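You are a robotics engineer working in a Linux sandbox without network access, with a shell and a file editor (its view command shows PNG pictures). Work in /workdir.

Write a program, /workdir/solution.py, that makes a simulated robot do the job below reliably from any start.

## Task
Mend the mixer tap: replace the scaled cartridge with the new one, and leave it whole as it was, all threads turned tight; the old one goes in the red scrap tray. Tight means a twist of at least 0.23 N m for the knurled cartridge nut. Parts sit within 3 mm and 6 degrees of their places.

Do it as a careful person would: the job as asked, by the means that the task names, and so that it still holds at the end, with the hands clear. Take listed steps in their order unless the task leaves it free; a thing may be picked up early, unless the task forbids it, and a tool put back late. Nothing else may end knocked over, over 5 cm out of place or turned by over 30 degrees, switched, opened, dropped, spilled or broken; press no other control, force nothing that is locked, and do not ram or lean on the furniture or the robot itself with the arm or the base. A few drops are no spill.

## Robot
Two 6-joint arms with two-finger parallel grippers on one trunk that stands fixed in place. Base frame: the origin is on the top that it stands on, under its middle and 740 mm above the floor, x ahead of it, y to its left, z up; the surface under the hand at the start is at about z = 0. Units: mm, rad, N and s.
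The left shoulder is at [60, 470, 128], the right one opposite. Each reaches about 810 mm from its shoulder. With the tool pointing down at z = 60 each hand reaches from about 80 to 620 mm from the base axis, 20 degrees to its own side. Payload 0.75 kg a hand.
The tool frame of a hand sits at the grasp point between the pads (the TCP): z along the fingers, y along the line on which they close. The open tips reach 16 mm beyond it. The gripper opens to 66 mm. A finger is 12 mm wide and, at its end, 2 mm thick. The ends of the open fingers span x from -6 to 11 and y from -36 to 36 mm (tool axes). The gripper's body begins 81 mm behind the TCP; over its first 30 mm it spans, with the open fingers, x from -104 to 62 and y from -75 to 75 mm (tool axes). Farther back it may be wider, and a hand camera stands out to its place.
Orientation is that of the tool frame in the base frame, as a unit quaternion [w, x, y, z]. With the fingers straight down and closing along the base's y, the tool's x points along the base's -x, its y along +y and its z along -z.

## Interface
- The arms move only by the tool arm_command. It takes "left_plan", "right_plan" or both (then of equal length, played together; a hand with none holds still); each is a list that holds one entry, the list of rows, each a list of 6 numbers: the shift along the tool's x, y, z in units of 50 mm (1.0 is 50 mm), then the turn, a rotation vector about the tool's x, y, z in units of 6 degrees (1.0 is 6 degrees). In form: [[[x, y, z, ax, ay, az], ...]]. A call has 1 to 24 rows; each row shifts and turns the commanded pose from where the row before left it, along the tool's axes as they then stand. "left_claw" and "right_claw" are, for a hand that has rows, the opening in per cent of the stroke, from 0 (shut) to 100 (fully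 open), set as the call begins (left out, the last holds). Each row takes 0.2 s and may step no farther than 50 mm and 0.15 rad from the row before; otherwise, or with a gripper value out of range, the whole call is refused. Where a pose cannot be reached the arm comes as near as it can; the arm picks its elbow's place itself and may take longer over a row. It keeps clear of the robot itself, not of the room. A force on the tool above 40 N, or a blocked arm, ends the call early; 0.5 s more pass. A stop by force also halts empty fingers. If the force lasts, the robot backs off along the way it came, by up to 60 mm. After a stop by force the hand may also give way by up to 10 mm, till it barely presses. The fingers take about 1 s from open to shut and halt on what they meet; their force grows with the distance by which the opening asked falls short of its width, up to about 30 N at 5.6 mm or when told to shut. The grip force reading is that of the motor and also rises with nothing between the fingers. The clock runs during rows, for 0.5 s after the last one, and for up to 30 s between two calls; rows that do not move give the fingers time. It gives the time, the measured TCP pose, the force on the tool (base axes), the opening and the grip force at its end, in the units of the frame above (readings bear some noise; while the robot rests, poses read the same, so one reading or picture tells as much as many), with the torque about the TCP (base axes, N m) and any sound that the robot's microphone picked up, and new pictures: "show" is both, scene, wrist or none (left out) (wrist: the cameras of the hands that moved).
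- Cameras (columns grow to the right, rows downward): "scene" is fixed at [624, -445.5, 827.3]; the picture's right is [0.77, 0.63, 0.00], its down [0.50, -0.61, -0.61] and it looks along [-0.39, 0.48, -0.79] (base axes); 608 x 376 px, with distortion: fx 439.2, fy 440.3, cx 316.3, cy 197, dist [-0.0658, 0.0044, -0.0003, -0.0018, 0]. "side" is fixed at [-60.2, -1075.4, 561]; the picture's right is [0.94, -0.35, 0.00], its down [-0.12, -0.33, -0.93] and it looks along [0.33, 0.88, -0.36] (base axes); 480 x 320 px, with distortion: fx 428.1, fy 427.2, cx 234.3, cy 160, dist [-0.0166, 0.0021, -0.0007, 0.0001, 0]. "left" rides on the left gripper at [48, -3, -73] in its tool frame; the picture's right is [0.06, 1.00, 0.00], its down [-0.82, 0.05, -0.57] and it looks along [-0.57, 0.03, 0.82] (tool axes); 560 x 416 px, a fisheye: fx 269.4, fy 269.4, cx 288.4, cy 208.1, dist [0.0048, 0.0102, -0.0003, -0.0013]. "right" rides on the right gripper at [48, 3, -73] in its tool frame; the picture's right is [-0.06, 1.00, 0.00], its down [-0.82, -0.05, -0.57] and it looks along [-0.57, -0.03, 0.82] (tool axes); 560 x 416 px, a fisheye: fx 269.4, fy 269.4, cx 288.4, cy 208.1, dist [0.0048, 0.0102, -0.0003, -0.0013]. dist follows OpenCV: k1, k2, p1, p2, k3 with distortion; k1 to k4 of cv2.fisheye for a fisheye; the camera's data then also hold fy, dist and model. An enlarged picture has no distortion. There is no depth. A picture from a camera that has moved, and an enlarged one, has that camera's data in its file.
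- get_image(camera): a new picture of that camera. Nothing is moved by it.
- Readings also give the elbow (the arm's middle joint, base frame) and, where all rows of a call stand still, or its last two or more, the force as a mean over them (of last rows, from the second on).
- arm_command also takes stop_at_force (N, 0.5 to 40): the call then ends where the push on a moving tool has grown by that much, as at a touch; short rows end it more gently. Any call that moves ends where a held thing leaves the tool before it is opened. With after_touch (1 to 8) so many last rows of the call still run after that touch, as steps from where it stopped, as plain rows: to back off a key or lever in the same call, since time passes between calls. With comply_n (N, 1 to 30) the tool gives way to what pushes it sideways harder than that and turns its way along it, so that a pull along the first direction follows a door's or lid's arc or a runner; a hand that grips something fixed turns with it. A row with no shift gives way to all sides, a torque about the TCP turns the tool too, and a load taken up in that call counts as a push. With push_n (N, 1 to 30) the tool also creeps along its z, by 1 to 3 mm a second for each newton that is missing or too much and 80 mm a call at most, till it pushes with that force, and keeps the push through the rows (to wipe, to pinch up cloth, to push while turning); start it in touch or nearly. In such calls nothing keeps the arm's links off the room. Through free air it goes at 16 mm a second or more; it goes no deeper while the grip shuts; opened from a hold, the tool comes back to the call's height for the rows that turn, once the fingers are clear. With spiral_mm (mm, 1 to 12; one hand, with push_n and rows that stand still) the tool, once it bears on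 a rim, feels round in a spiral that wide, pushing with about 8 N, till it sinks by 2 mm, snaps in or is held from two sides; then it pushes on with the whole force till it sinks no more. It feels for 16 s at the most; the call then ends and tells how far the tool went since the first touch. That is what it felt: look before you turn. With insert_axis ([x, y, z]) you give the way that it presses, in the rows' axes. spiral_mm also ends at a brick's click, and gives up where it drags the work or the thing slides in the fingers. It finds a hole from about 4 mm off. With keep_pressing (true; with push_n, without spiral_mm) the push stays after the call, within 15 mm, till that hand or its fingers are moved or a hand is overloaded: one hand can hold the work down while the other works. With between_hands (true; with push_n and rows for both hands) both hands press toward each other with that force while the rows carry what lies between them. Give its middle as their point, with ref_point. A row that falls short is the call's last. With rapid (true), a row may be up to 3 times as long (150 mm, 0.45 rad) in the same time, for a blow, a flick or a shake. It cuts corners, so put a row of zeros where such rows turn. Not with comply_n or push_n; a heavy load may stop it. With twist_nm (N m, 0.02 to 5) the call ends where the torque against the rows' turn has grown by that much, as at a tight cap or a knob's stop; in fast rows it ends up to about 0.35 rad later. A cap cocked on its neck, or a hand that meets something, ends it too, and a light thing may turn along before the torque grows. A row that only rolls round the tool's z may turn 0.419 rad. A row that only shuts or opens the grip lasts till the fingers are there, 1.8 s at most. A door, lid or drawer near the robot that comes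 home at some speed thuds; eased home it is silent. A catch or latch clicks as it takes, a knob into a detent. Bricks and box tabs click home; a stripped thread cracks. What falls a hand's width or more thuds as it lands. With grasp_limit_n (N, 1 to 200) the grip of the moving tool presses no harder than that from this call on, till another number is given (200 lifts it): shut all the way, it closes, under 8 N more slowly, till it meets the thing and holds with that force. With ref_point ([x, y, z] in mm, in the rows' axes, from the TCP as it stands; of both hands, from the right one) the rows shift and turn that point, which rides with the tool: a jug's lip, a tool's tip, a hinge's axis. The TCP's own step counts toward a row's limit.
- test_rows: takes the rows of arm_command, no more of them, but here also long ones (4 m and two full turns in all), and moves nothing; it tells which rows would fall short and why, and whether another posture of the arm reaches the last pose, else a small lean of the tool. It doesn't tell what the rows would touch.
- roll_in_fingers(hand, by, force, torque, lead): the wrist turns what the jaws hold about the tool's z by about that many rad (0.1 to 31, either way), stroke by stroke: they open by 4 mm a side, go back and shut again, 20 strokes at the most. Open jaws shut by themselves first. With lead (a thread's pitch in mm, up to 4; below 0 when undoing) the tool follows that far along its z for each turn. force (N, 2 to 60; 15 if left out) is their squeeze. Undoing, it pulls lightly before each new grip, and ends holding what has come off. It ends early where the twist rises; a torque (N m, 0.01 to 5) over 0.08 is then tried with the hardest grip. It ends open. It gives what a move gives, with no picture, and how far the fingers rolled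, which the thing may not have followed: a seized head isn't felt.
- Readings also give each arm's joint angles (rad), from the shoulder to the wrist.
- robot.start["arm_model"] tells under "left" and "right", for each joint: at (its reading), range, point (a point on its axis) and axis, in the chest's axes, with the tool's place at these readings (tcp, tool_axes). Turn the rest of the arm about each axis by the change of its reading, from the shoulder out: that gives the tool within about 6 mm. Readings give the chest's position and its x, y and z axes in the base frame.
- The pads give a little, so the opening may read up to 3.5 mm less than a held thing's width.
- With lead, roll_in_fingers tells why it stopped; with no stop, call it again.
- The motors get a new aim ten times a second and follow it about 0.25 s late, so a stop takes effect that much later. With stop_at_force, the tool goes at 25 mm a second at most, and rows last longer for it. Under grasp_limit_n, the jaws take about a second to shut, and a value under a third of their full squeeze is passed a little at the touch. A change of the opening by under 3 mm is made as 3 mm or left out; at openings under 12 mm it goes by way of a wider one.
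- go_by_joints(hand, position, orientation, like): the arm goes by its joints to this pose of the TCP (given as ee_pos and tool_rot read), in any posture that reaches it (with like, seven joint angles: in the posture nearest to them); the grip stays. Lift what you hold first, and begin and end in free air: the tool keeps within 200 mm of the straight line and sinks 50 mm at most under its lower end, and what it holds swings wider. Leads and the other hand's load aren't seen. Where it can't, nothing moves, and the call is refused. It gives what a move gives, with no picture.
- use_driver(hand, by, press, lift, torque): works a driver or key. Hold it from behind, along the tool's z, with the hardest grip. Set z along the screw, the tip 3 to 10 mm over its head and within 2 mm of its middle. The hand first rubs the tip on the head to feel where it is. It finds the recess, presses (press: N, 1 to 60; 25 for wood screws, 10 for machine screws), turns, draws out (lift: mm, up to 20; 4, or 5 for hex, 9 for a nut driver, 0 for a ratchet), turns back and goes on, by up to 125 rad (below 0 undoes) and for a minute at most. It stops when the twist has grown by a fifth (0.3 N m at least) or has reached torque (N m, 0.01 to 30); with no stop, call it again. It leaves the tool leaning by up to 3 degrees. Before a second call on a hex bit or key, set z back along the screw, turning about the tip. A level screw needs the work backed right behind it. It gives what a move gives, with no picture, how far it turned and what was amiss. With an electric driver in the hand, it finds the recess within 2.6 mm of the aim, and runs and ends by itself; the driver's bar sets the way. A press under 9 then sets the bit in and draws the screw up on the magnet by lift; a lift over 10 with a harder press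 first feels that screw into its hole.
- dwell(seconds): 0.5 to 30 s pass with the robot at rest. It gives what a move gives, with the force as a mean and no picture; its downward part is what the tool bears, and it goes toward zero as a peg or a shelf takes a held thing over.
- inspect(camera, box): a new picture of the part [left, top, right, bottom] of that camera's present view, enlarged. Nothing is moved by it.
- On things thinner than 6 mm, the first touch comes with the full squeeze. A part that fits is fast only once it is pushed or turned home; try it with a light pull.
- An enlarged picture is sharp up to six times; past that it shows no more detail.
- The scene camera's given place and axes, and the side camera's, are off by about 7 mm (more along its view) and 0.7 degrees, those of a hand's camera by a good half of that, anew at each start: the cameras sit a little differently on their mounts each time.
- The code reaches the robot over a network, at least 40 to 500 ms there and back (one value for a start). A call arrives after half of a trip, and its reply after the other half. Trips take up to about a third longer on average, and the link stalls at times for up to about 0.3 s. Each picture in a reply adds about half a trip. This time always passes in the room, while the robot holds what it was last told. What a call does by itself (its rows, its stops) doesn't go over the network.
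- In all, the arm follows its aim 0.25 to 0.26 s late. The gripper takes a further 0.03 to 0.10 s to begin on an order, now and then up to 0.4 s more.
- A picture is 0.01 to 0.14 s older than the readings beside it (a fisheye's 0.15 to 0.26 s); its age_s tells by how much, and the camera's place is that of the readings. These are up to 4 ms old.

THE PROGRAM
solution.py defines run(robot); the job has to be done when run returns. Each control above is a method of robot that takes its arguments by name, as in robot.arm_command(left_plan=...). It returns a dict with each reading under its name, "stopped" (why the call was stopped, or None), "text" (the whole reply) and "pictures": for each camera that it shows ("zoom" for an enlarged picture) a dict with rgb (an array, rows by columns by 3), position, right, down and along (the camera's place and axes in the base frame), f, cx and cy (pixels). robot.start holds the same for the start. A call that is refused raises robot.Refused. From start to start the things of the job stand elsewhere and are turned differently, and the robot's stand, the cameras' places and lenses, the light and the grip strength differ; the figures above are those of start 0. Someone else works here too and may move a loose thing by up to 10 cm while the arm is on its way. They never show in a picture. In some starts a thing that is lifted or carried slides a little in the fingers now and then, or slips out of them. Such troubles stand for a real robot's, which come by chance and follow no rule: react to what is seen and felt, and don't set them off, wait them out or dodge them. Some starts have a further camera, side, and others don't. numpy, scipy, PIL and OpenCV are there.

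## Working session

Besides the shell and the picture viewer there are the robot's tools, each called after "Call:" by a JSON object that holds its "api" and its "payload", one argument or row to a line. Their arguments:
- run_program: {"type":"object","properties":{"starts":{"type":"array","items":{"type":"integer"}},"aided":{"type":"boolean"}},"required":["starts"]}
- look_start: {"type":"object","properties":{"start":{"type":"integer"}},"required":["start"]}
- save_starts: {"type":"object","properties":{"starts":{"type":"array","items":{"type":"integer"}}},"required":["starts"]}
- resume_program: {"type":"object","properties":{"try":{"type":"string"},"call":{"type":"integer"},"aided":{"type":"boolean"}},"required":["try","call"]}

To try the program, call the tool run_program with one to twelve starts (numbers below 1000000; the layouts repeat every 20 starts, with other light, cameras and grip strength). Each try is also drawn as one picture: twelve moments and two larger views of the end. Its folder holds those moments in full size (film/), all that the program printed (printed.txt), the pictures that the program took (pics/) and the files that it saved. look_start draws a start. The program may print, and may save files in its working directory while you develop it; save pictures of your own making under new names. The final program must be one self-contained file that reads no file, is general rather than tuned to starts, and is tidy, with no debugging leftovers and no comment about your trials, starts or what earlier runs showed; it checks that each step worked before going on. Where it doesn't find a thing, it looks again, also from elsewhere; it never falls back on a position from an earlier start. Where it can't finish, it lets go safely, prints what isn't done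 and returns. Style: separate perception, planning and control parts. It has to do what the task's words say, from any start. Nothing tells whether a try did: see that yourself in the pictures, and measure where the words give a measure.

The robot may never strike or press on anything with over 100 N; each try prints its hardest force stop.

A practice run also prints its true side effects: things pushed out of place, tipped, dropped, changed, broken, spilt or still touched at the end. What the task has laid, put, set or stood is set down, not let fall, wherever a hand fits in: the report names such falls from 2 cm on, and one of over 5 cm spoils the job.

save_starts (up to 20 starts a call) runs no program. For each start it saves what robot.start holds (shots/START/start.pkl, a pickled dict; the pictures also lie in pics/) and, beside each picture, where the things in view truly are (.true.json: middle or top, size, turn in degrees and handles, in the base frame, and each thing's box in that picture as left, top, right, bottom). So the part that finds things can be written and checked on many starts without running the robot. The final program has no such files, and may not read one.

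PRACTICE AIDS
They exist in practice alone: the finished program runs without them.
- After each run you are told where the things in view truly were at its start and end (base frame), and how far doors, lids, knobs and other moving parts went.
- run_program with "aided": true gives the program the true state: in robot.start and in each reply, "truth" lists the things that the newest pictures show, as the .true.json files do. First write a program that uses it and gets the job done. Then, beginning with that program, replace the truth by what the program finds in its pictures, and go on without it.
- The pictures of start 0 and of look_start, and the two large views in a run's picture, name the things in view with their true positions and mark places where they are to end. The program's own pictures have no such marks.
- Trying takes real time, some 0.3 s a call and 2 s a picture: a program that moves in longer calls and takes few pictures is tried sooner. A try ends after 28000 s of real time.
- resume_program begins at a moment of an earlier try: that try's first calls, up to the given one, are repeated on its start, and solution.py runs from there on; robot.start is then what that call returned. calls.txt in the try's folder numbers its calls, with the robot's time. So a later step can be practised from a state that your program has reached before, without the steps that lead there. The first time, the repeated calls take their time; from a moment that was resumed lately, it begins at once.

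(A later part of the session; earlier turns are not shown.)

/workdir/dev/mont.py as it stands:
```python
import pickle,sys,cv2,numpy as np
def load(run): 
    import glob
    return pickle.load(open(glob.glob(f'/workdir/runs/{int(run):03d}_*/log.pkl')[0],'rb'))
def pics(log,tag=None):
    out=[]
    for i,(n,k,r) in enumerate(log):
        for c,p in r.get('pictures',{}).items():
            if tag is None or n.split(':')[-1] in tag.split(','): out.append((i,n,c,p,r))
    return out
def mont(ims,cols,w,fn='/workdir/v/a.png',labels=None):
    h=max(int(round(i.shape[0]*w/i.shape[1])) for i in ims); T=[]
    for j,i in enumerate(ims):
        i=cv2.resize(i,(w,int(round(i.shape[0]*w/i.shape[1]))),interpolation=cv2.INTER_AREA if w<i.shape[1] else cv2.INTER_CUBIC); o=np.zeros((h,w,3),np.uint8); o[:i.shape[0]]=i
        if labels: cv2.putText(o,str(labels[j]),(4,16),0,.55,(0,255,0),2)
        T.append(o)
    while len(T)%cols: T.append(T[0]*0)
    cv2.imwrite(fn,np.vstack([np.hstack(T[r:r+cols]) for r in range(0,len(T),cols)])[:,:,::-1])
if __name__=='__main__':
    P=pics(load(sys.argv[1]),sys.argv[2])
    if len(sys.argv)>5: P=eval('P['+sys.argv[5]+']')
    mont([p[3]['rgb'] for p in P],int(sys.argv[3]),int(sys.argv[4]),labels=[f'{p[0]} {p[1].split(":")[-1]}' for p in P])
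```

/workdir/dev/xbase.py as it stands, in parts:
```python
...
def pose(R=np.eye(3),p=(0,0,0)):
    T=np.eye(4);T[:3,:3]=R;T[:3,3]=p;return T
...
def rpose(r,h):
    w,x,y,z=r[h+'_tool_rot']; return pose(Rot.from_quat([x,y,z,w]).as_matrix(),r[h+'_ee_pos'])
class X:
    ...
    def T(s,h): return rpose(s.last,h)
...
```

View /workdir/v/a.png

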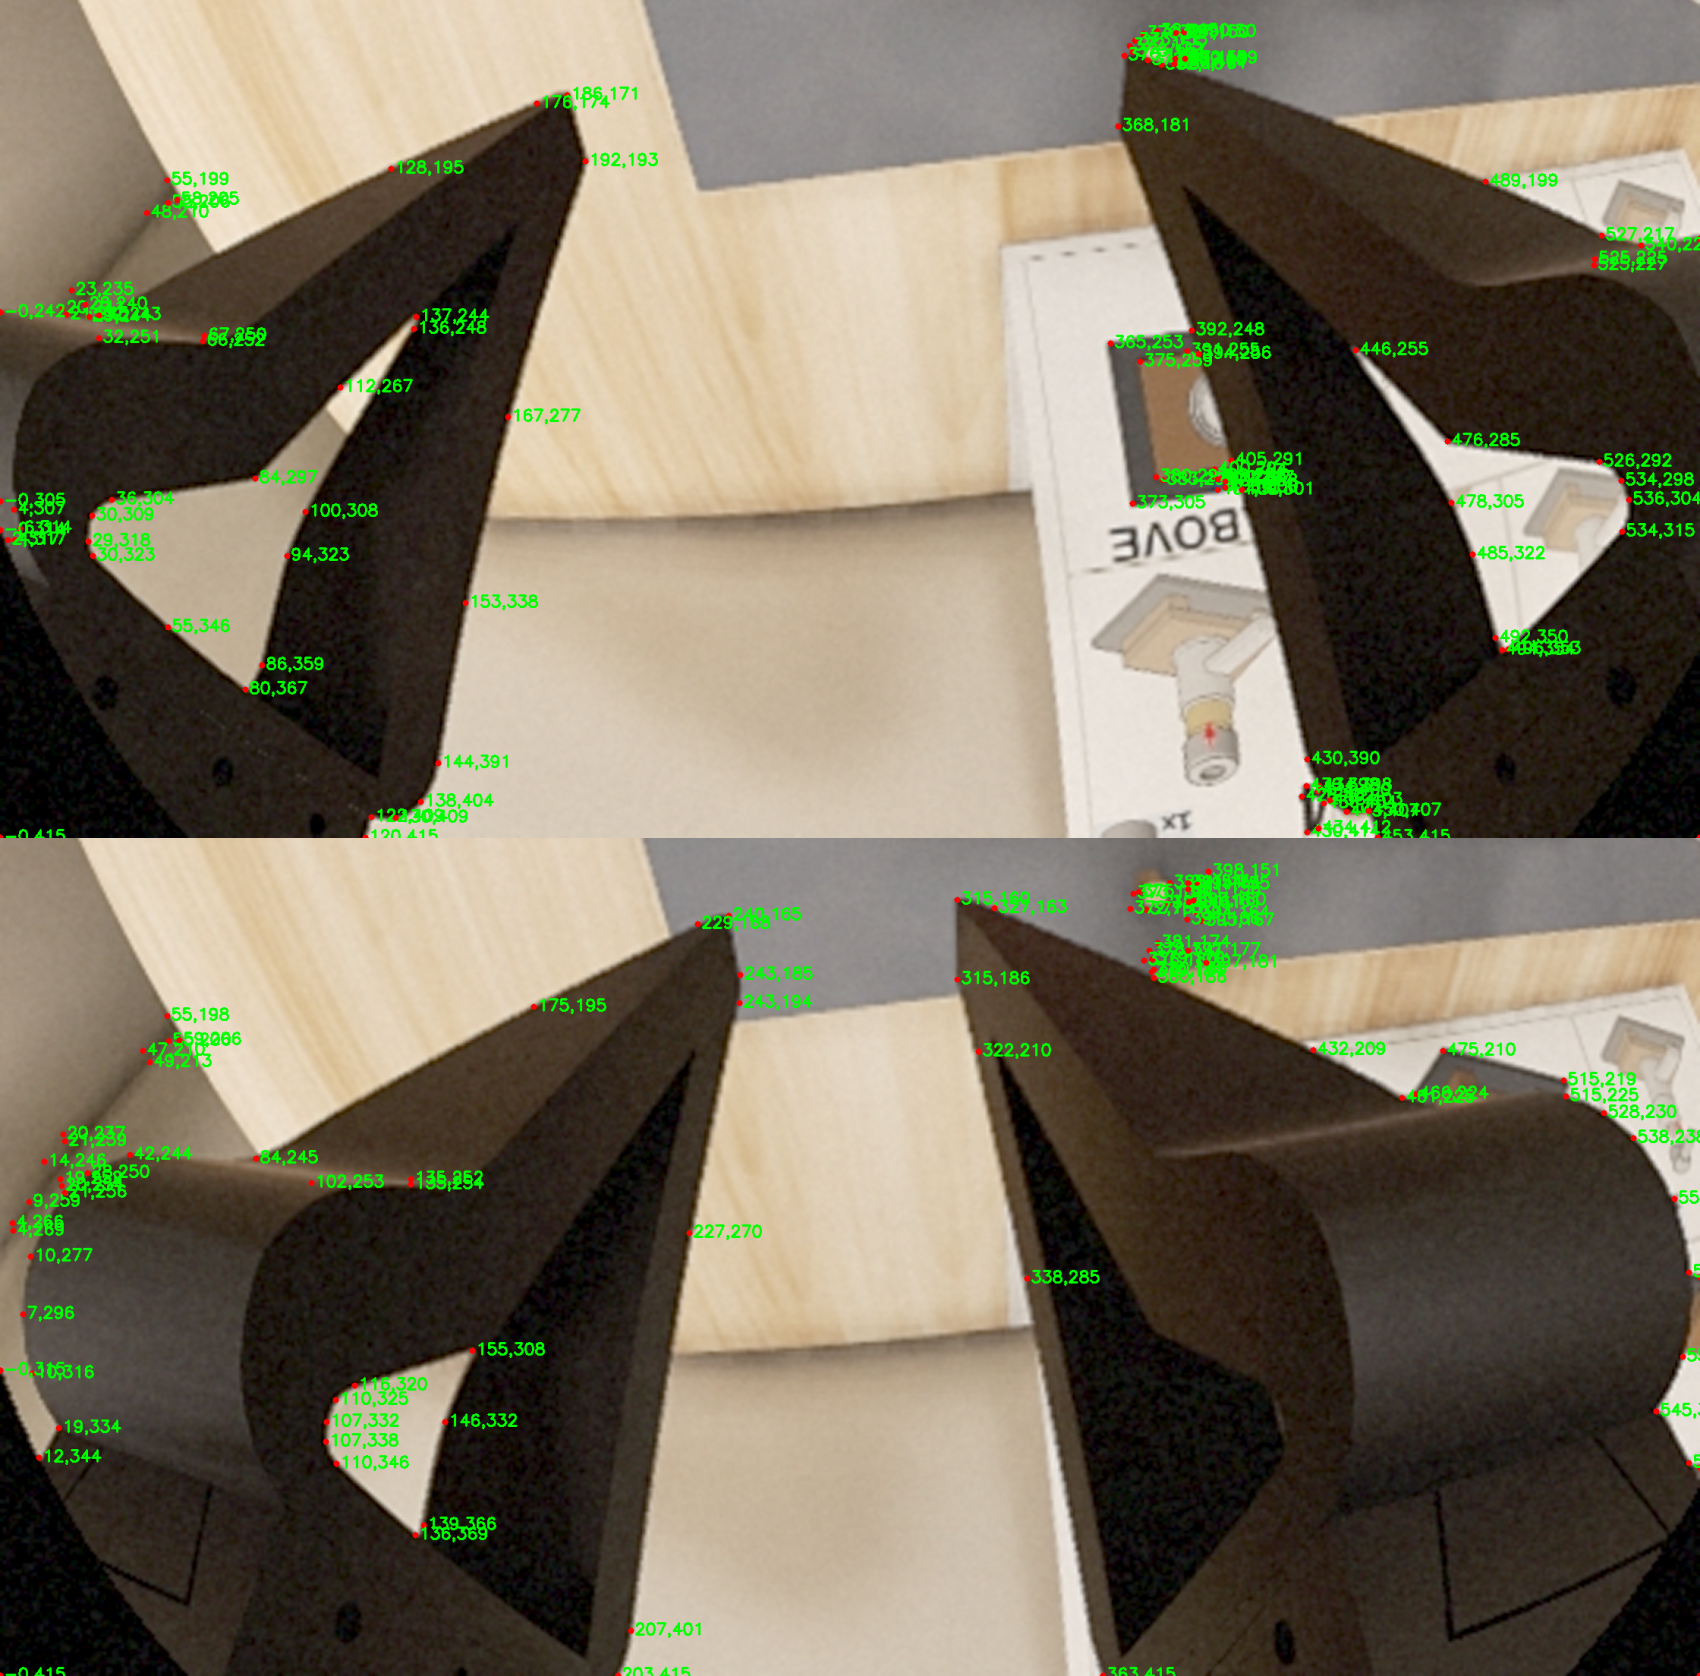

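```bash
cd /workdir/dev; cat > core.py <<'EOF'
import numpy as np, cv2
from scipy.spatial.transform import Rotation
np.set_printoptions(precision=2,suppress=True,linewidth=200)

def turn(vector):
    return cv2.Rodrigues(np.asarray(vector, float))[0]

def turn_of(matrix):
    return Rotation.from_matrix(matrix).as_rotvec()

def frame(rotation=np.eye(3), position=(0, 0, 0)):
    result = np.eye(4)
    result[:3, :3], result[:3, 3] = rotation, position
    return result

def inverse(pose):
    return frame(pose[:3, :3].T, -pose[:3, :3].T @ pose[:3, 3])

def carry(pose, points):
    return np.asarray(points, float) @ pose[:3, :3].T + pose[:3, 3]

def nudged(pose, change):
    return frame(turn(change[3:]) @ pose[:3, :3], pose[:3, 3] + change[:3])

def gap(goal, pose):
    return np.r_[goal[:3, 3] - pose[:3, 3], turn_of(goal[:3, :3] @ pose[:3, :3].T)]

def unit(vectors):
    vectors = np.asarray(vectors, float)
    return vectors / (np.linalg.norm(vectors, axis=-1, keepdims=True) + 1e-12)

class View:
    def __init__(self, picture):
        self.rgb = np.asarray(picture["rgb"], np.float32)
        self.soft = cv2.GaussianBlur(self.rgb, (0, 0), 0.8)
        axes = np.array([picture["right"], picture["down"], picture["along"]]).T
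        self.pose = frame(Rotation.from_matrix(axes).as_matrix(), picture["position"])
        self.focal = np.array([picture["f"], picture.get("fy", picture["f"])])
        self.centre = np.array([picture["cx"], picture["cy"]])
        self.fisheye = picture.get("model") == "fisheye"
        self.dist = np.asarray(picture.get("dist", np.zeros(5)), float)
        self.size = np.array(self.rgb.shape[1::-1])

    def _stretch(self, square):
        k = self.dist
        higher = square ** 3 * (k[2] + k[3] * square) if self.fisheye else 0
        return 1 + square * (k[0] + k[1] * square) + higher

    def project(self, points):
        radius = np.hypot(points[..., 0], points[..., 1]) + 1e-9
        angle = np.arctan2(radius, points[..., 2])
        spread = angle if self.fisheye else np.tan(np.minimum(angle, 1.2))
        scale = spread * self._stretch(spread ** 2) / radius
        return points[..., :2] * scale[..., None] * self.focal + self.centre

    def rays(self, pixels):
        flat = (np.asarray(pixels, float) - self.centre) / self.focal
        radius = np.linalg.norm(flat, axis=-1) + 1e-12
        spread = radius
        for _ in range(6):
            spread = radius / self._stretch(spread ** 2)
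        angle = spread if self.fisheye else np.arctan(spread)
        return np.concatenate([flat * (np.sin(angle) / radius)[..., None], np.cos(angle)[..., None]], -1)

    def shows(self, pixels, margin=3):
        inside = ((pixels > margin) & (pixels < self.size - 1 - margin)).all(-1)
        if self.fisheye:
            inside &= np.linalg.norm(pixels - self.centre, axis=-1) < 1.08 * self.focal[0] - margin
        return inside

    def sample(self, pixels, image=None):
        image = self.soft if image is None else image
        flat = pixels.reshape(-1, 2).astype(np.float32)
        flat = np.pad(flat, ((0, -len(flat) % 256), (0, 0))).reshape(-1, 256, 2)
        values = cv2.remap(image, flat, None, cv2.INTER_LINEAR, borderMode=cv2.BORDER_REPLICATE)
        return values.reshape(-1, *image.shape[2:])[:pixels.size // 2].reshape(*pixels.shape[:-1], *image.shape[2:])

def segment(start, end, count):
    """Edge points and, in the second layer, points a little farther along the edge."""
    start, end = np.asarray(start, float), np.asarray(end, float)
    points = start + (np.arange(count)[:, None] + 0.5) / count * (end - start)
    return np.stack([points, points + 0.05 * unit(end - start)], 1)

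def any_step(before, after):
    return np.linalg.norm(after - before, axis=-1) / 1.7

def darker_inside(before, after):
    return (after - before).mean(-1)

def normals_of(view, edge):
    pixels = view.project(edge)
    along = unit(pixels[:, 1] - pixels[:, 0])
    return pixels[:, 0], np.stack([along[:, 1], -along[:, 0]], 1), along

def find_steps(view, edge, reach, contrast, weakest):
    pixels, normal, along = normals_of(view, edge)
    pace = 0.5
    offsets = np.arange(-reach - 2, reach + 2.01, pace)
    line = pixels[:, None] + offsets[None, :, None] * normal[:, None]
    colours = sum(view.sample(line + s * along[:, None]) for s in (-1.5, 0, 1.5)) / 3
    strength = contrast(colours[:, :-4], colours[:, 4:]) * view.shows(line[:, 2:-2])
    low, mid, high = strength[:, :-2], strength[:, 1:-1], strength[:, 2:]
    peaks = np.where((mid > low) & (mid >= high) & (mid > weakest) & (low != 0) & (high != 0), mid, 0)
    exact = offsets[3:-3] + pace * 0.5 * (high - low) / np.maximum(2 * mid - low - high, 1e-6)
    best = np.argsort(-peaks, 1)[:, :3]
    found = (pixels * normal).sum(1)[:, None] + np.take_along_axis(exact, best, 1)
    return normal, found, np.take_along_axis(peaks, best, 1)

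class Edges:
    def __init__(self, view, model, contrast=any_step, weakest=4.0, seen=None, weight=1.0):
        self.view, self.model, self.contrast, self.weakest, self.seen, self.weight = view, model, contrast, weakest, seen, weight

def fit_edges(groups, start, spread, reaches, prior=None, ret=False):
    state, spread = np.array(start, float), np.asarray(spread, float)
    prior = state.copy() if prior is None else prior
    for reach in reaches:
        marks = []
        for g in groups:
            edge = g.model(state)
            keep = g.view.shows(g.view.project(edge[:, 0]))
            if g.seen is not None:
                keep &= g.seen(state)
            if keep.any():
                marks.append((g, keep) + find_steps(g.view, edge[keep], reach, g.contrast, g.weakest))
        if not marks:
            return None
        def across(values):
            return np.concatenate([(g.view.project(g.model(values)[keep, 0]) * normal).sum(1) for g, keep, normal, _, _ in marks])
        found = np.concatenate([m[3] for m in marks])
        power = np.concatenate([m[4] / (m[4] + 3 * m[0].weakest) * np.sqrt(m[4] / (m[4][:, :1] + 1e-6)) for m in marks])
        trust = np.concatenate([np.full(len(m[2]), m[0].weight) for m in marks])
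        base, origin = across(state), state.copy()
        slope = np.stack([(across(state + 1e-3 * d) - base) / 1e-3 for d in np.diag(spread)], 1)
        rows = np.arange(len(base))
        for width in np.geomspace(max(reach / 2, 0.6), max(reach / 6, 0.5), 6):
            miss = found - (base + slope @ ((state - origin) / spread))[:, None]
            fits = power / (1 + (miss / width) ** 2) ** 2
            choice = fits.argmax(1)
            miss, weight = miss[rows, choice], fits[rows, choice] * trust / width ** 2
            normal_matrix = slope.T @ (slope * weight[:, None]) + np.eye(len(state))
            state = state + spread * np.linalg.solve(normal_matrix, slope.T @ (weight * miss) - (state - prior) / spread)
    good = (np.abs(miss) < 1.0) & (weight > 0)
    cov = np.linalg.inv(normal_matrix) * np.outer(spread, spread)
    if ret: return state, good, cov, miss, marks
    return state, good.mean(), good.sum(), cov

def draw(view, edges, scale=2, gamma=.8, col=(0,255,0), img=None):
    im = img if img is not None else cv2.resize(np.clip(255*(view.rgb/255)**gamma,0,255).astype(np.uint8),None,fx=scale,fy=scale,interpolation=cv2.INTER_CUBIC)
    uv=view.project(edges[:,0] if edges.ndim==3 else edges)
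    for u in uv[view.shows(uv,0)]: cv2.circle(im,tuple(np.round(((u+.5)*scale-.5)*8).astype(int).tolist()),8,col,-1,cv2.LINE_AA,3)
    return im
EOF
cat > t_finger.py <<'EOF'
from core import *
from mont import *
from xbase import rpose
import pickle
S=[pickle.load(open(f'../shots/{s}/start.pkl','rb')) for s in range(20)]
M={h:[gap(inverse(rpose(s,h))@View(s['pictures'][h]).pose,np.eye(4)) for s in S] for h in('left','right')}
for h in M: print(h,np.mean(M[h],0).round(4).tolist(),np.std(M[h],0).round(4).tolist())
MN={h:frame(turn(np.mean(M[h],0)[3:]),np.mean(M[h],0)[:3]) for h in M}
L=load(4); F=pics(L,'finger'); v=View(F[0][3])
def tri(obs):
    A=[];b=[]
    for (u,w),s,o in obs:
        d=MN['right'][:3,:3]@v.rays([u,w]); c=MN['right'][:3,3].copy(); d=d*[1,s,1]; c=c*[1,s,1]-[0,o/2,0]
        P=np.eye(3)-np.outer(d,d); A.append(P); b.append(P@c)
    return np.linalg.lstsq(np.vstack(A),np.concatenate(b),rcond=None)[0]
print('A',tri([((186,171),-1,66),((370,158),1,66),((240,165),-1,26.1),((315,160),1,26.1)]))
print('B',tri([((192,193),-1,66),((368,181),1,66),((243,191),-1,26.1),((315,186),1,26.1)]))
print('C',tri([((144,391),-1,66),((430,385),1,66),((207,401),-1,26.1)]))
print('D',tri([((84,245),-1,26.1),((461,225),1,26.1),((527,217),1,66)]))
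print('H',tri([((80,367),-1,66),((494,354),1,66),((136,369),-1,26.1)]))
print('K',tri([((84,297),-1,66),((476,285),1,66)]))
print('E',tri([((36,304),-1,66),((526,292),1,66),((116,320),-1,26.1)]))
print('bulge',tri([((7,296),-1,26.1),((556,275),1,26.1)]))
EOF
python3 t_finger.py
```

```text
left [47.6548, -3.1131, -72.8327, -0.49, -0.4611, 1.4593] [0.9808, 0.6499, 0.8786, 0.0012, 0.001, 0.0011]
right [47.6149, 2.8431, -72.2582, -0.4687, -0.4981, 1.575] [0.2631, 0.2379, 0.1411, 0.0012, 0.0012, 0.0012]
A [14.75 -3.89 -2.48]
B [ 6.89 -3.96 -3.18]
C [-24.47   7.39 -55.11]
D [ 23.22  15.86 -44.57]
H [ -8.7   19.47 -55.73]
K [ 30.25 -14.9  -60.66]
E [ 18.42   8.43 -56.15]
bulge [ 37.17   5.31 -66.25]
```

```bash
cd /workdir/dev; python3 - <<'EOF'
s=open('t_finger.py').read()
s=s.replace("c=MN['right'][:3,3].copy();","c=MN['right'][:3,3]+[-2.0,3.2,4.1];")
s+="\nprint(np.array(M['left'])[:,:3].T)"
exec(s)
EOF
```

```text
left [47.6548, -3.1131, -72.8327, -0.49, -0.4611, 1.4593] [0.9808, 0.6499, 0.8786, 0.0012, 0.001, 0.0011]
right [47.6149, 2.8431, -72.2582, -0.4687, -0.4981, 1.575] [0.2631, 0.2379, 0.1411, 0.0012, 0.0012, 0.0012]
A [ 7.01 -0.55 13.8 ]
B [-2.35 -0.57 13.2 ]
C [-28.28   7.21 -50.59]
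D [ 17.26  22.5  -36.01]
H [-12.96  20.3  -50.97]
K [  8.71   5.48 -43.51]
E [ 16.98   6.73 -52.36]
bulge [ 23.41  25.98 -55.39]
[[ 47.12  47.27  47.98  48.07  48.12  46.82  47.22  47.62  48.87  48.67  47.17  48.52  48.28  44.48  46.57  48.07  48.97  47.43  47.62  48.22]
 [ -3.46  -2.11  -2.06  -3.26  -3.96  -3.51  -2.81  -3.87  -2.43  -2.91  -1.86  -3.06  -2.21  -3.08  -3.36  -3.66  -3.36  -3.66  -3.66  -3.97]
 [-73.07 -72.85 -73.15 -73.15 -72.95 -73.07 -73.07 -72.98 -72.35 -73.25 -72.96 -73.16 -73.05 -69.09 -73.08 -73.17 -72.95 -73.06 -73.27 -72.97]]
```

Call:
{"api": "save_starts", "payload": {
  "starts": [20,21,22,23,24,25,26,27,28,29,30,31,32,33,34,35,36,37,38,39]
}}

```text
shots/20: start.pkl, pics/000_scene.true.json, pics/000_right.true.json, pics/000_left.true.json, pics/000_side.true.json
shots/21: start.pkl, pics/000_scene.true.json, pics/000_right.true.json, pics/000_left.true.json, pics/000_side.true.json
shots/22: start.pkl, pics/000_scene.true.json, pics/000_right.true.json, pics/000_left.true.json, pics/000_side.true.json
shots/23: start.pkl, pics/000_scene.true.json, pics/000_right.true.json, pics/000_left.true.json, pics/000_side.true.json
shots/24: start.pkl, pics/000_scene.true.json, pics/000_right.true.json, pics/000_left.true.json, pics/000_side.true.json
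shots/25: start.pkl, pics/000_scene.true.json, pics/000_right.true.json, pics/000_left.true.json, pics/000_side.true.json
shots/26: start.pkl, pics/000_scene.true.json, pics/000_right.true.json, pics/000_left.true.json, pics/000_side.true.json
shots/27: start.pkl, pics/000_scene.true.json, pics/000_right.true.json, pics/000_left.true.json, pics/000_side.true.json
shots/28: start.pkl, pics/000_scene.true.json, pics/000_right.true.json, pics/000_left.true.json, pics/000_side.true.json
shots/29: start.pkl, pics/000_scene.true.json, pics/000_right.true.json, pics/000_left.true.json, pics/000_side.true.json
shots/30: start.pkl, pics/000_scene.true.json, pics/000_right.true.json, pics/000_left.true.json, pics/000_side.true.json
shots/31: start.pkl, pics/000_scene.true.json, pics/000_right.true.json, pics/000_left.true.json, pics/000_side.true.json
shots/32: start.pkl, pics/000_scene.true.json, pics/000_right.true.json, pics/000_left.true.json, pics/000_side.true.json
shots/33: start.pkl, pics/000_scene.true.json, pics/000_right.true.json, pics/000_left.true.json, pics/000_side.true.json
shots/34: start.pkl, pics/000_scene.true.json, pics/000_right.true.json, pics/000_left.true.json, pics/000_side.true.json
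shots/35: start.pkl, pics/000_scene.true.json, pics/000_right.true.json, pics/000_left.true.json, pics/000_side.true.json
shots/36: start.pkl, pics/000_scene.true.json, pics/000_right.true.json, pics/000_left.true.json, pics/000_side.true.json
shots/37: start.pkl, pics/000_scene.true.json, pics/000_right.true.json, pics/000_left.true.json, pics/000_side.true.json
shots/38: start.pkl, pics/000_scene.true.json, pics/000_right.true.json, pics/000_left.true.json, pics/000_side.true.json
shots/39: start.pkl, pics/000_scene.true.json, pics/000_right.true.json, pics/000_left.true.json, pics/000_side.true.json
```

```bash
cd /workdir/dev; cat > t_finger2.py <<'EOF'
from core import *
from mont import *
from xbase import rpose
import pickle
S=[pickle.load(open(f'../shots/{s}/start.pkl','rb')) for s in range(40)]
MN={'left':frame(turn([-0.49,-0.4611,1.4593]),[47.6,-2.9,-72.6]),'right':frame(turn([-0.4687,-0.4981,1.575]),[47.6,2.9,-72.6])}
G=np.array([[7.0,0,15],[-2.4,0,14.5],[-28.3,7.2,-49.6],[7,2,15],[17.3,22.5,-35],[-13,20.3,-50],[14,9,-52]],float)
def edges(G,o):
    A,B,C,A2,D,H,E=G; out=[]
    for s in(1,-1):
        m=lambda p:(p+[0,o/2,0])*[1,s,1]
        for a,b,n,lo,hi in[(A,B,8,.15,.85),(B,C,24,.05,.95),(D,A2,24,.3,.96),(H,E,6,.12,.6)]:
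            p,q=m(a+(b-a)*lo),m(a+(b-a)*hi)
            out.append(segment(q,p,n) if s==1 else segment(p,q,n))
    return np.concatenate(out)
def coarse(v,M,o,G):
    best=None
    E=edges(G,o)
    for d in np.mgrid[-8:8.1:2,-8:8.1:1.5,-8:8.1:2].reshape(3,-1).T:
        px,n,_=normals_of(v,carry(inverse(nudged(M,np.r_[d,0,0,0])),E))
        a,b=v.sample(px-3*n).mean(1),v.sample(px+3*n).mean(1)
        sc=np.clip(np.log((b+10)/(a+10)),-.5,.7).sum()
        if best is None or sc>best[0]: best=(sc,d)
    return np.r_[best[1],0,0,0]
items=[(View(s['pictures'][h]),h,66.) for s in S for h in('left','right')]
st=[coarse(v,MN[h],o,G) for v,h,o in items]
sp=np.r_[[3]*3,[.005]*3]
def grp(v,h,o,Gf,xf): return Edges(v,lambda x: carry(inverse(nudged(MN[h],xf(x))),edges(Gf(x),o)),darker_inside,8)
for it in range(6):
    A=np.zeros((21,21)); b=np.zeros(21); fr=[]
    for i,(v,h,o) in enumerate(items):
        st[i],f,n,_=fit_edges([grp(v,h,o,lambda x:G,lambda x:x)],st[i],sp,[6,3] if it<2 else [3],prior=np.zeros(6)); fr.append(f)
        g=grp(v,h,o,lambda x:G+x[6:].reshape(7,3),lambda x:x[:6]); x=np.r_[st[i],np.zeros(21)]
        e=g.model(x); nrm,found,pk=find_steps(v,e,4,darker_inside,8); ac=lambda x:(v.project(g.model(x)[:,0])*nrm).sum(1)
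        b0=ac(x); J=np.stack([(ac(x+1e-4*d)-b0)/1e-4 for d in np.eye(27)],1); r=found[:,0]-b0; w=(pk[:,0]>0)/(1+(r/(2 if it<2 else .6))**2)**2/.1
        Hs=J.T@(J*w[:,None]); gs=J.T@(w*r); Hs[:6,:6]+=np.diag(1/sp**2); gs[:6]-=st[i]/sp**2
        Ki=Hs[6:,:6]@np.linalg.inv(Hs[:6,:6]); A+=Hs[6:,6:]-Ki@Hs[:6,6:]; b+=gs[6:]-Ki@gs[:6]
    G=G+np.linalg.solve(A+np.eye(21)*.5,b).reshape(7,3); print(np.mean(fr),np.min(fr))
print(G.round(2).tolist()); st=np.array(st); 
for k in(0,1): print(st[k::2].mean(0)*[1,1,1,57,57,57],st[k::2].std(0)*[1,1,1,57,57,57])
mont([draw(items[i][0],carry(inverse(nudged(MN[items[i][1]],st[i])),edges(G,66))) for i in (0,int(np.argmin(fr)))],2,1000)
L=load(4)
for i,n,c,p,r in pics(L,'finger,fingerz'):
    v=View(p);o=r['state']['right_opening']
    x,f,n,_=fit_edges([grp(v,'right',o,lambda x:G,lambda x:x)],st[33],sp,[8,4,3],prior=np.zeros(6)); print(o,c,x*[1,1,1,57,57,57],f)
EOF
time python3 t_finger2.py
```

```text
0.8671370967741936 0.6129032258064516
0.8945564516129032 0.6370967741935484
0.8977822580645162 0.6370967741935484
0.896875 0.6290322580645161
0.896875 0.6209677419354839
0.8992943548387096 0.6209677419354839
[[7.68, -2.89, 9.32], [2.35, -3.04, 8.96], [-19.9, 3.06, -53.12], [10.28, -3.11, 13.49], [20.57, 17.47, -36.44], [-13.81, 18.54, -50.06], [12.03, 4.3, -51.84]]
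[-0.37  0.55  0.59 -0.2  -0.   -0.05] [3.38 2.51 3.4  0.22 0.23 0.22]
[ 0.12  0.26 -0.16  0.05  0.02  0.09] [2.78 2.65 3.55 0.18 0.22 0.24]
66.0 right [-0.67  3.13  4.8  -0.14  0.18  0.36] 0.9193548387096774
66.0 zoom [-0.59  2.76  4.84 -0.09  0.1   0.01] 0.8611111111111112
45.9 right [-2.73  2.93  8.99 -0.09  0.35  0.42] 0.8870967741935484
45.9 zoom [-2.39  2.43  8.04 -0.14  0.33  0.01] 0.7272727272727273
26.1 right [ 0.31  2.53  0.15 -0.09  0.25 -0.  ] 0.3387096774193548
26.1 zoom [-0.19  2.32  0.85 -0.22  0.5   0.03] 0.4065934065934066
9.9 right [-0.16  2.49  0.08 -0.11  0.31 -0.  ] 0.31451612903225806
9.9 zoom [ 0.19  3.28  0.31  0.14  0.32 -0.12] 0.20833333333333334
0.0 right [ 0.02  2.65  0.25 -0.13  0.31 -0.  ] 0.3467741935483871
0.0 zoom [ 0.18  2.63 -0.42 -0.02  0.54 -0.07] 0.3958333333333333
real	0m20.025s
user	0m18.604s
sys	0m0.797s
```

View /workdir/v/a.png

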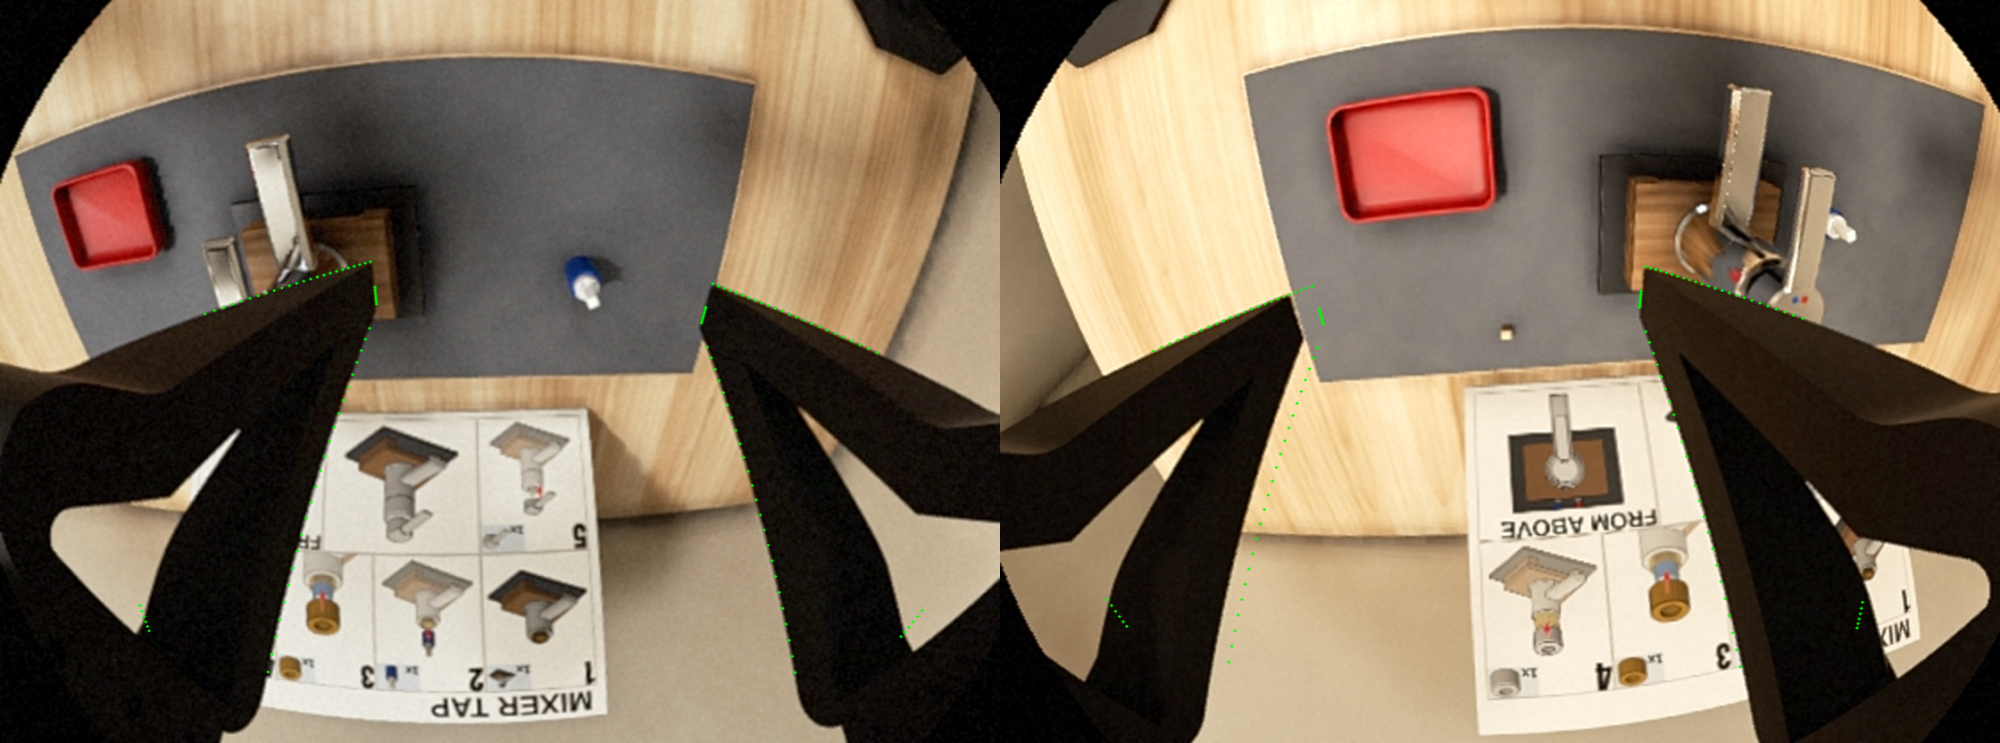

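```bash
cd /workdir/dev; cat > t_finger3.py <<'EOF'
exec(open('t_finger2.py').read().split("items=")[0])
G=np.array([[7.0,-.5,13.8],[-2.4,-.5,13.2],[-28.3,7.2,-50.6],[7,1.5,13.8],[17.3,22.5,-36]],float)
def edges(G,o):
    A,B,C,A2,D=G; out=[]
    for s in(1,-1):
        m=lambda p:(p+[0,o/2,0])*[1,s,1]
        for a,b,n,lo,hi in[(A,B,8,.15,.85),(B,C,24,.05,.9),(D,A2,24,.2,.96)]:
            p,q=m(a+(b-a)*lo),m(a+(b-a)*hi)
            out.append(segment(q,p,n) if s==1 else segment(p,q,n))
    return np.concatenate(out)
L=load(4); P=[(View(p),r['state']['right_opening']) for i,n,c,p,r in pics(L,'finger,fingerz')][:8]
m0=np.r_[-2,3.2,4.1,0,0,0]
gs=[Edges(v,lambda x,o=o:carry(inverse(nudged(MN['right'],x[:6])),edges(G+x[6:].reshape(-1,3),o)),darker_inside,8) for v,o in P]
x,good,cov,miss,mk=fit_edges(gs,np.r_[m0,np.zeros(15)],np.r_[.01,3,.01,.005,.0001,.005,[1.5]*15],[10,6,4,3,3],ret=True)
G=G+x[6:].reshape(-1,3); print(x[:6]*[1,1,1,57,57,57],G,good.mean(),miss[good].std())
k=0
for m in mk: n=len(m[2]); print(n,np.median(miss[k:k+n]).round(2),np.std(miss[k:k+n][good[k:k+n]]).round(2)); k+=n
items=[(View(s['pictures'][h]),h,66.) for s in S for h in('left','right')]
sp=np.r_[[3]*3,[.005]*3]
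def coarse(v,M,o,G):
    px,n,_=normals_of(v,carry(inverse(M),edges(G,o))); E=edges(G,o)[:,0]
    D=np.mgrid[-10:10.1:1,-10:10.1:1,-10:10.1:2].reshape(3,-1).T
    px=v.project(carry(inverse(M),E[None]-D[:,None])); g=np.log(v.soft.mean(2)+10)
    a,b=v.sample(px-3*n,g),v.sample(px+3*n,g)
    return np.r_[D[np.clip(b-a,-.5,.7).sum(1).argmax()],0,0,0]
for rep in range(2):
    st=[];fr=[]
    for v,h,o in items:
        x,f,n,cov=fit_edges([Edges(v,lambda x:carry(inverse(nudged(MN[h],x)),edges(G,o)),darker_inside,8)],coarse(v,MN[h],o,G),sp,[6,3,3],prior=np.zeros(6)); st.append(x); fr.append(f)
    st=np.array(st); print(np.sort(fr)[:10],np.sqrt(np.diag(cov))*[1,1,1,57,57,57])
    for k in(0,1): print(st[k::2].mean(0)*[1,1,1,57,57,57],st[k::2].std(0)*[1,1,1,57,57,57])
    mm=st.mean(0); G=G-[mm[0],0,mm[2]]
    print(G.round(2).tolist())
mont([draw(items[i][0],carry(inverse(nudged(MN[items[i][1]],st[i])),edges(G+[mm[0],0,mm[2]],66))) for i in np.argsort(fr)[:2]],2,900)
EOF
time python3 t_finger3.py
```

```text
[-2.    3.68  4.1   0.    0.    0.3 ] [[  6.99  -0.06  15.65]
 [ -3.99  -0.09  15.62]
 [-27.54   6.65 -50.93]
 [  6.39   2.42  14.09]
 [ 16.24  24.64 -35.26]] 0.9449929478138223 0.3466621937758865
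112 0.08 0.34
32 0.08 0.1
112 0.06 0.36
62 -0.08 0.35
112 -0.02 0.29
78 0.26 0.42
112 -0.05 0.32
89 -0.06 0.29
[0.92 0.93 0.93 0.93 0.95 0.95 0.95 0.96 0.96 0.96] [0.13 0.25 0.18 0.11 0.12 0.09]
[-1.6   0.41 -0.37 -0.19 -0.3  -0.01] [3.7  2.72 3.66 0.2  0.22 0.22]
[-1.11  0.54 -1.02  0.04 -0.29  0.08] [3.14 3.   4.19 0.18 0.21 0.21]
[[8.35, -0.06, 16.34], [-2.63, -0.09, 16.32], [-26.19, 6.65, -50.24], [7.75, 2.42, 14.78], [17.59, 24.64, -34.56]]
[0.92 0.93 0.93 0.93 0.95 0.95 0.95 0.96 0.96 0.96] [0.13 0.25 0.18 0.11 0.12 0.09]
[-0.25  0.41  0.32 -0.19 -0.3  -0.01] [3.7  2.72 3.66 0.2  0.22 0.22]
[ 0.24  0.54 -0.33  0.04 -0.29  0.08] [3.14 3.   4.19 0.18 0.21 0.21]
[[8.35, -0.06, 16.35], [-2.63, -0.09, 16.32], [-26.18, 6.65, -50.23], [7.75, 2.42, 14.79], [17.6, 24.64, -34.56]]
real	0m9.838s
user	0m8.888s
sys	0m1.494s
```

View /workdir/v/a.png

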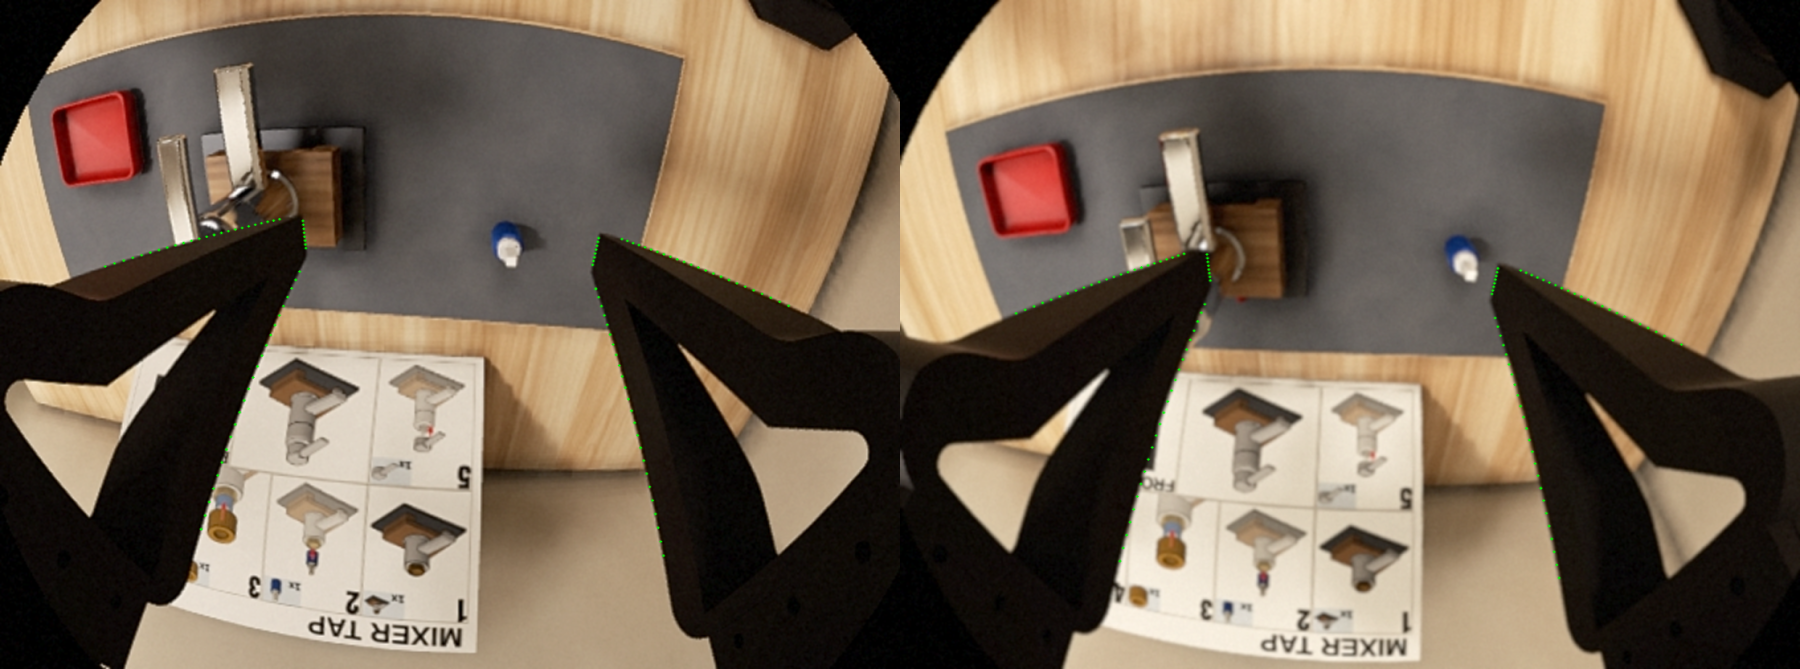

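```bash
cd /workdir/dev; cat > p1.py <<'EOF'
from core import *
MOUNT={'left':frame(turn([-0.49,-0.4611,1.4593]),[47.6,-2.9,-72.6]),'right':frame(turn([-0.4687,-0.4981,1.575]),[47.6,2.9,-72.6])}
FINGER=np.array([[8.35, -0.06, 16.35], [-2.63, -0.09, 16.32], [-26.18, 6.65, -50.23], [7.75, 2.42, 14.79], [17.6, 24.64, -34.56]])
_c=np.array([47.6,0,-72.6]); FINGER=(FINGER-_c)@turn([0,np.radians(.35),0]).T+_c-[.3,0,0]
def finger_edges(o):
    A,B,C,A2,D=FINGER; out=[]
    for s in(1,-1):
        m=lambda p:(p+[0,o/2,0])*[1,s,1]
        for a,b,n,lo,hi in[(A,B,8,.15,.85),(B,C,24,.05,.9),(D,A2,24,.2,.96)]:
            p,q=m(a+(b-a)*lo),m(a+(b-a)*hi)
            out.append(segment(q,p,n) if s==1 else segment(p,q,n))
    return np.concatenate(out)
def find_mount(v,h,o):
    M=MOUNT[h]; E=finger_edges(o)
    px,n,_=normals_of(v,carry(inverse(M),E))
    D=np.mgrid[-12:12.1:1,-11:11.1:1,-12:12.1:2].reshape(3,-1).T
    px=v.project(carry(inverse(M),E[None,::2,0]-D[:,None])); g=np.log(v.soft.mean(2)+10); n=n[::2]
    a,b=v.sample(px-3*n,g),v.sample(px+3*n,g)
    x0=np.r_[D[np.clip(b-a,-.5,.7).sum(1).argmax()],0,0,0]
    x,f,n,cov=fit_edges([Edges(v,lambda x:carry(inverse(nudged(M,x)),E),darker_inside,8)],x0,np.r_[[4]*3,[.004]*3],[6,3,3],prior=np.zeros(6))
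    return nudged(M,x),f
def loop(corners,pitch):
    corners=np.asarray(corners,float)
    return np.concatenate([segment(a,b,max(2,int(np.linalg.norm(b-a)/pitch))) for a,b in zip(corners,np.roll(corners,-1,0))])
def rect(x0,x1,y0,y1,z,pitch): return loop([(x0,y0,z),(x0,y1,z),(x1,y1,z),(x1,y0,z)],pitch)
def board_edges(i=2,p=6): return rect(-150+i,130-i,-330+i,330-i,9,p)
def wood_outside(before,after):
    warm=after[...,0]-after[...,2]-(before[...,0]-before[...,2])
    return np.minimum((after-before)[...,1],3*warm+10)
def finger_free(v,mount,o,px):
    A,B,C,A2,D=FINGER
    mask=np.zeros(v.rgb.shape[:2],np.uint8)
    for s in(1,-1):
        ring=np.array([A,B,C,[-28,7,-62],[10,60,-70],[28,60,-55],[20,27,-40],D,A2])
        pts=loop((ring+[0,o/2,0])*[1,s,1],3)[:,0]
        cv2.fillPoly(mask,[np.round(v.project(carry(inverse(mount),pts))).astype(np.int32)],1)
    return cv2.dilate(mask,np.ones((9,9),np.uint8))
def locate(v,cam0,mount,o,wide=True,B=board_edges()):
    mask=finger_free(v,mount,o,None).astype(np.float32)
    x0=np.zeros(6)
    tcp=lambda x:nudged(cam0@inverse(mount),x)@mount
    if wide:
        px,n,_=normals_of(v,carry(inverse(cam0),B)); 
        D=np.radians(np.mgrid[-9:9.1:1.,-9:9.1:1.,-9:9.1:1.5].reshape(3,-1).T)
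        T=cam0@inverse(mount); Rs=Rotation.from_rotvec(D).as_matrix()
        pts=carry(inverse(mount),np.einsum('ni,dij->dnj',B[::3,0]-T[:3,3],Rs)@T[:3,:3]); px=v.project(pts); n=n[::3]
        sc=np.clip(wood_outside(v.sample(px-6*n),v.sample(px+6*n)),-20,50)*v.shows(px)*(v.sample(px,mask)==0)
        x0[3:]=D[sc.sum(1).argmax()]
    model=lambda x:carry(inverse(tcp(x)),B)
    g=Edges(v,model,wood_outside,12,seen=lambda x:v.sample(v.project(model(x)[:,0]),mask)==0)
    x,good,cov,miss,mk=fit_edges([g],x0,np.r_[[10]*3,[.06]*3],[14,8,4,3] if wide else [6,3,3],prior=np.zeros(6),ret=True)
    return tcp(x),x,good,cov,miss
if __name__=='__main__':
    from mont import *
    from xbase import rpose
    import json
    print(FINGER.round(2).tolist())
    ims=[]
    for s in range(40):
        S=pickle.load(open(f'../shots/{s}/start.pkl','rb')); t=[t for t in json.load(open(f'../shots/{s}/pics/000_left.true.json'))['things'] if 'board' in t['name']][0]
        tap=np.array(t['centre'])+[10,0,-11]; o=''
        for h in('left','right'):
            v=View(S['pictures'][h]); m,f=find_mount(v,h,66); T=frame(position=-tap)@rpose(S,h)
            cam,x,good,cov,miss=locate(v,T@m,m,66); o+=f' | {x*[1,1,1,57,57,57]} {good.mean():.2f} {miss[good].std():.2f} sd {np.sqrt(np.diag(cov))[:3].max():.1f}'
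            ims.append((good.mean(),draw(v,carry(inverse(cam),board_edges()),1)))
        if s<24: print(s,o)
    ims.sort(key=lambda a:a[0]); mont([i[1] for i in ims[:3]],3,560)
EOF
time python3 p1.py
```

```text
[[8.59, -0.06, 16.59], [-2.39, -0.09, 16.63], [-26.34, 6.65, -49.78], [7.98, 2.42, 15.03], [17.53, 24.64, -34.38]]
0  | [ 0.47  1.89  4.21  2.55 -2.67 -2.28] 1.00 0.18 sd 1.2 | [ 1.85 -3.76  5.42 -2.51  0.63 -1.45] 0.99 0.18 sd 1.8
1  | [-1.13  4.73  4.22  2.48  1.48  1.3 ] 1.00 0.24 sd 1.5 | [-0.33  0.72  4.1  -1.39  0.05 -2.21] 0.99 0.31 sd 1.5
2  | [-1.61 -2.58  6.59  1.04 -0.5   1.93] 0.99 0.23 sd 1.9 | [-5.88  7.48  5.32  2.02 -0.03  0.12] 1.00 0.27 sd 1.0
3  | [-0.63 -7.88  1.83 -1.11 -3.94 -4.94] 0.99 0.12 sd 4.7 | [ 3.73 -5.34  3.04 -1.11  0.35 -0.75] 1.00 0.15 sd 4.3
4  | [-8.26 -6.99  6.78 -4.1   1.95  1.5 ] 1.00 0.15 sd 1.0 | [-4.47  0.37  4.18  3.65  1.85  0.77] 0.99 0.13 sd 3.3
5  | [-1.19 -4.28  4.72  0.52 -1.54  0.25] 1.00 0.23 sd 1.5 | [-4.94 11.06  3.5   0.18 -3.23 -0.58] 1.00 0.36 sd 1.3
6  | [-0.11 -7.9   2.07  0.02 -5.21  0.87] 1.00 0.16 sd 4.0 | [ 1.03 -1.18  4.81 -2.35  1.46  2.14] 1.00 0.21 sd 1.1
7  | [-12.13  -8.95   4.29  -3.09  -0.19  -4.75] 1.00 0.25 sd 2.0 | [-4.03  3.82  6.77  0.64  1.64  0.99] 0.99 0.27 sd 1.2
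8  | [-4.04 -2.46  3.55 -0.1  -0.96  1.07] 1.00 0.15 sd 1.6 | [-4.48  0.28  6.76  0.75  2.17 -1.1 ] 1.00 0.15 sd 1.3
9  | [-8.15 -4.67  3.41 -1.86 -2.46  6.09] 0.99 0.21 sd 1.3 | [ 0.94  7.46  2.24 -3.42 -5.97  3.  ] 1.00 0.22 sd 1.5
10  | [-6.66 -2.14  8.1  -2.7   3.95  0.81] 1.00 0.20 sd 1.2 | [-0.08  7.35  6.04  0.68 -0.55 -2.54] 0.99 0.17 sd 1.6
11  | [-3.42 -3.44  4.88 -1.71  0.96  0.78] 1.00 0.13 sd 4.8 | [ 1.03 -0.49  1.24  0.43 -0.59 -0.15] 0.99 0.11 sd 7.7
12  | [-3.41 -3.08  5.74 -0.16  0.66  1.  ] 1.00 0.19 sd 1.3 | [-3.1   6.31  5.01 -0.56 -1.88  3.54] 1.00 0.27 sd 1.0
13  | [-1.57 -0.72  5.03 -0.14  1.24  0.81] 0.94 0.14 sd 1.3 | [-5.99  3.89  3.37  0.07 -1.13 -2.15] 0.95 0.25 sd 1.3
14  | [-1.61 -3.37  4.2  -1.56  0.64 -0.45] 1.00 0.12 sd 5.2 | [ 2.87 -1.78  1.61 -0.62 -2.35 -3.95] 1.00 0.08 sd 9.1
15  | [ 2.32  6.58  6.71  2.86  1.95 -3.02] 1.00 0.19 sd 1.3 | [-0.08  9.32  7.43 -0.43 -3.33 -6.13] 1.00 0.17 sd 1.9
16  | [-3.64 -0.42  6.22 -1.45  1.56 -1.06] 0.98 0.29 sd 1.3 | [-2.25  9.53  4.04  0.52 -1.51 -4.6 ] 1.00 0.18 sd 1.3
17  | [-4.59 -7.87  5.03 -1.52 -1.42  3.16] 0.95 0.15 sd 1.4 | [-6.58 14.67  4.34  2.2  -3.11  0.46] 0.99 0.30 sd 1.1
18  | [ 1.45  4.69  7.53 -0.3   3.   -2.82] 1.00 0.13 sd 5.0 | [ 3.28 -1.68  2.04 -0.88 -0.73  4.43] 1.00 0.12 sd 7.7
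19  | [-5.84 -4.79  4.82 -0.26 -0.84 -0.9 ] 1.00 0.17 sd 1.4 | [-3.41  2.17  4.09 -0.02  0.92 -0.83] 1.00 0.18 sd 1.3
20  | [-0.71 -0.56  4.33  2.55 -2.51 -2.05] 1.00 0.15 sd 1.6 | [ 0.94 -4.42  5.75 -2.55 -0.05 -1.57] 1.00 0.18 sd 1.6
21  | [-0.78  5.18  3.66  2.55  1.33  1.32] 0.99 0.24 sd 1.3 | [-4.45 -2.67  3.21 -1.16 -0.19 -2.21] 1.00 0.26 sd 1.3
22  | [-1.47 -2.02  6.49  0.97 -0.44  1.95] 1.00 0.23 sd 1.6 | [-8.4   6.35  4.93  2.05 -0.13  0.06] 1.00 0.27 sd 1.0
23  | [-3.41 -6.47  1.33 -2.02 -3.64 -4.81] 0.98 0.32 sd 3.0 | [ 3.12 -5.64  3.38 -1.14  0.38 -0.89] 1.00 0.14 sd 4.8
real	0m11.695s
user	0m11.429s
sys	0m0.964s
```

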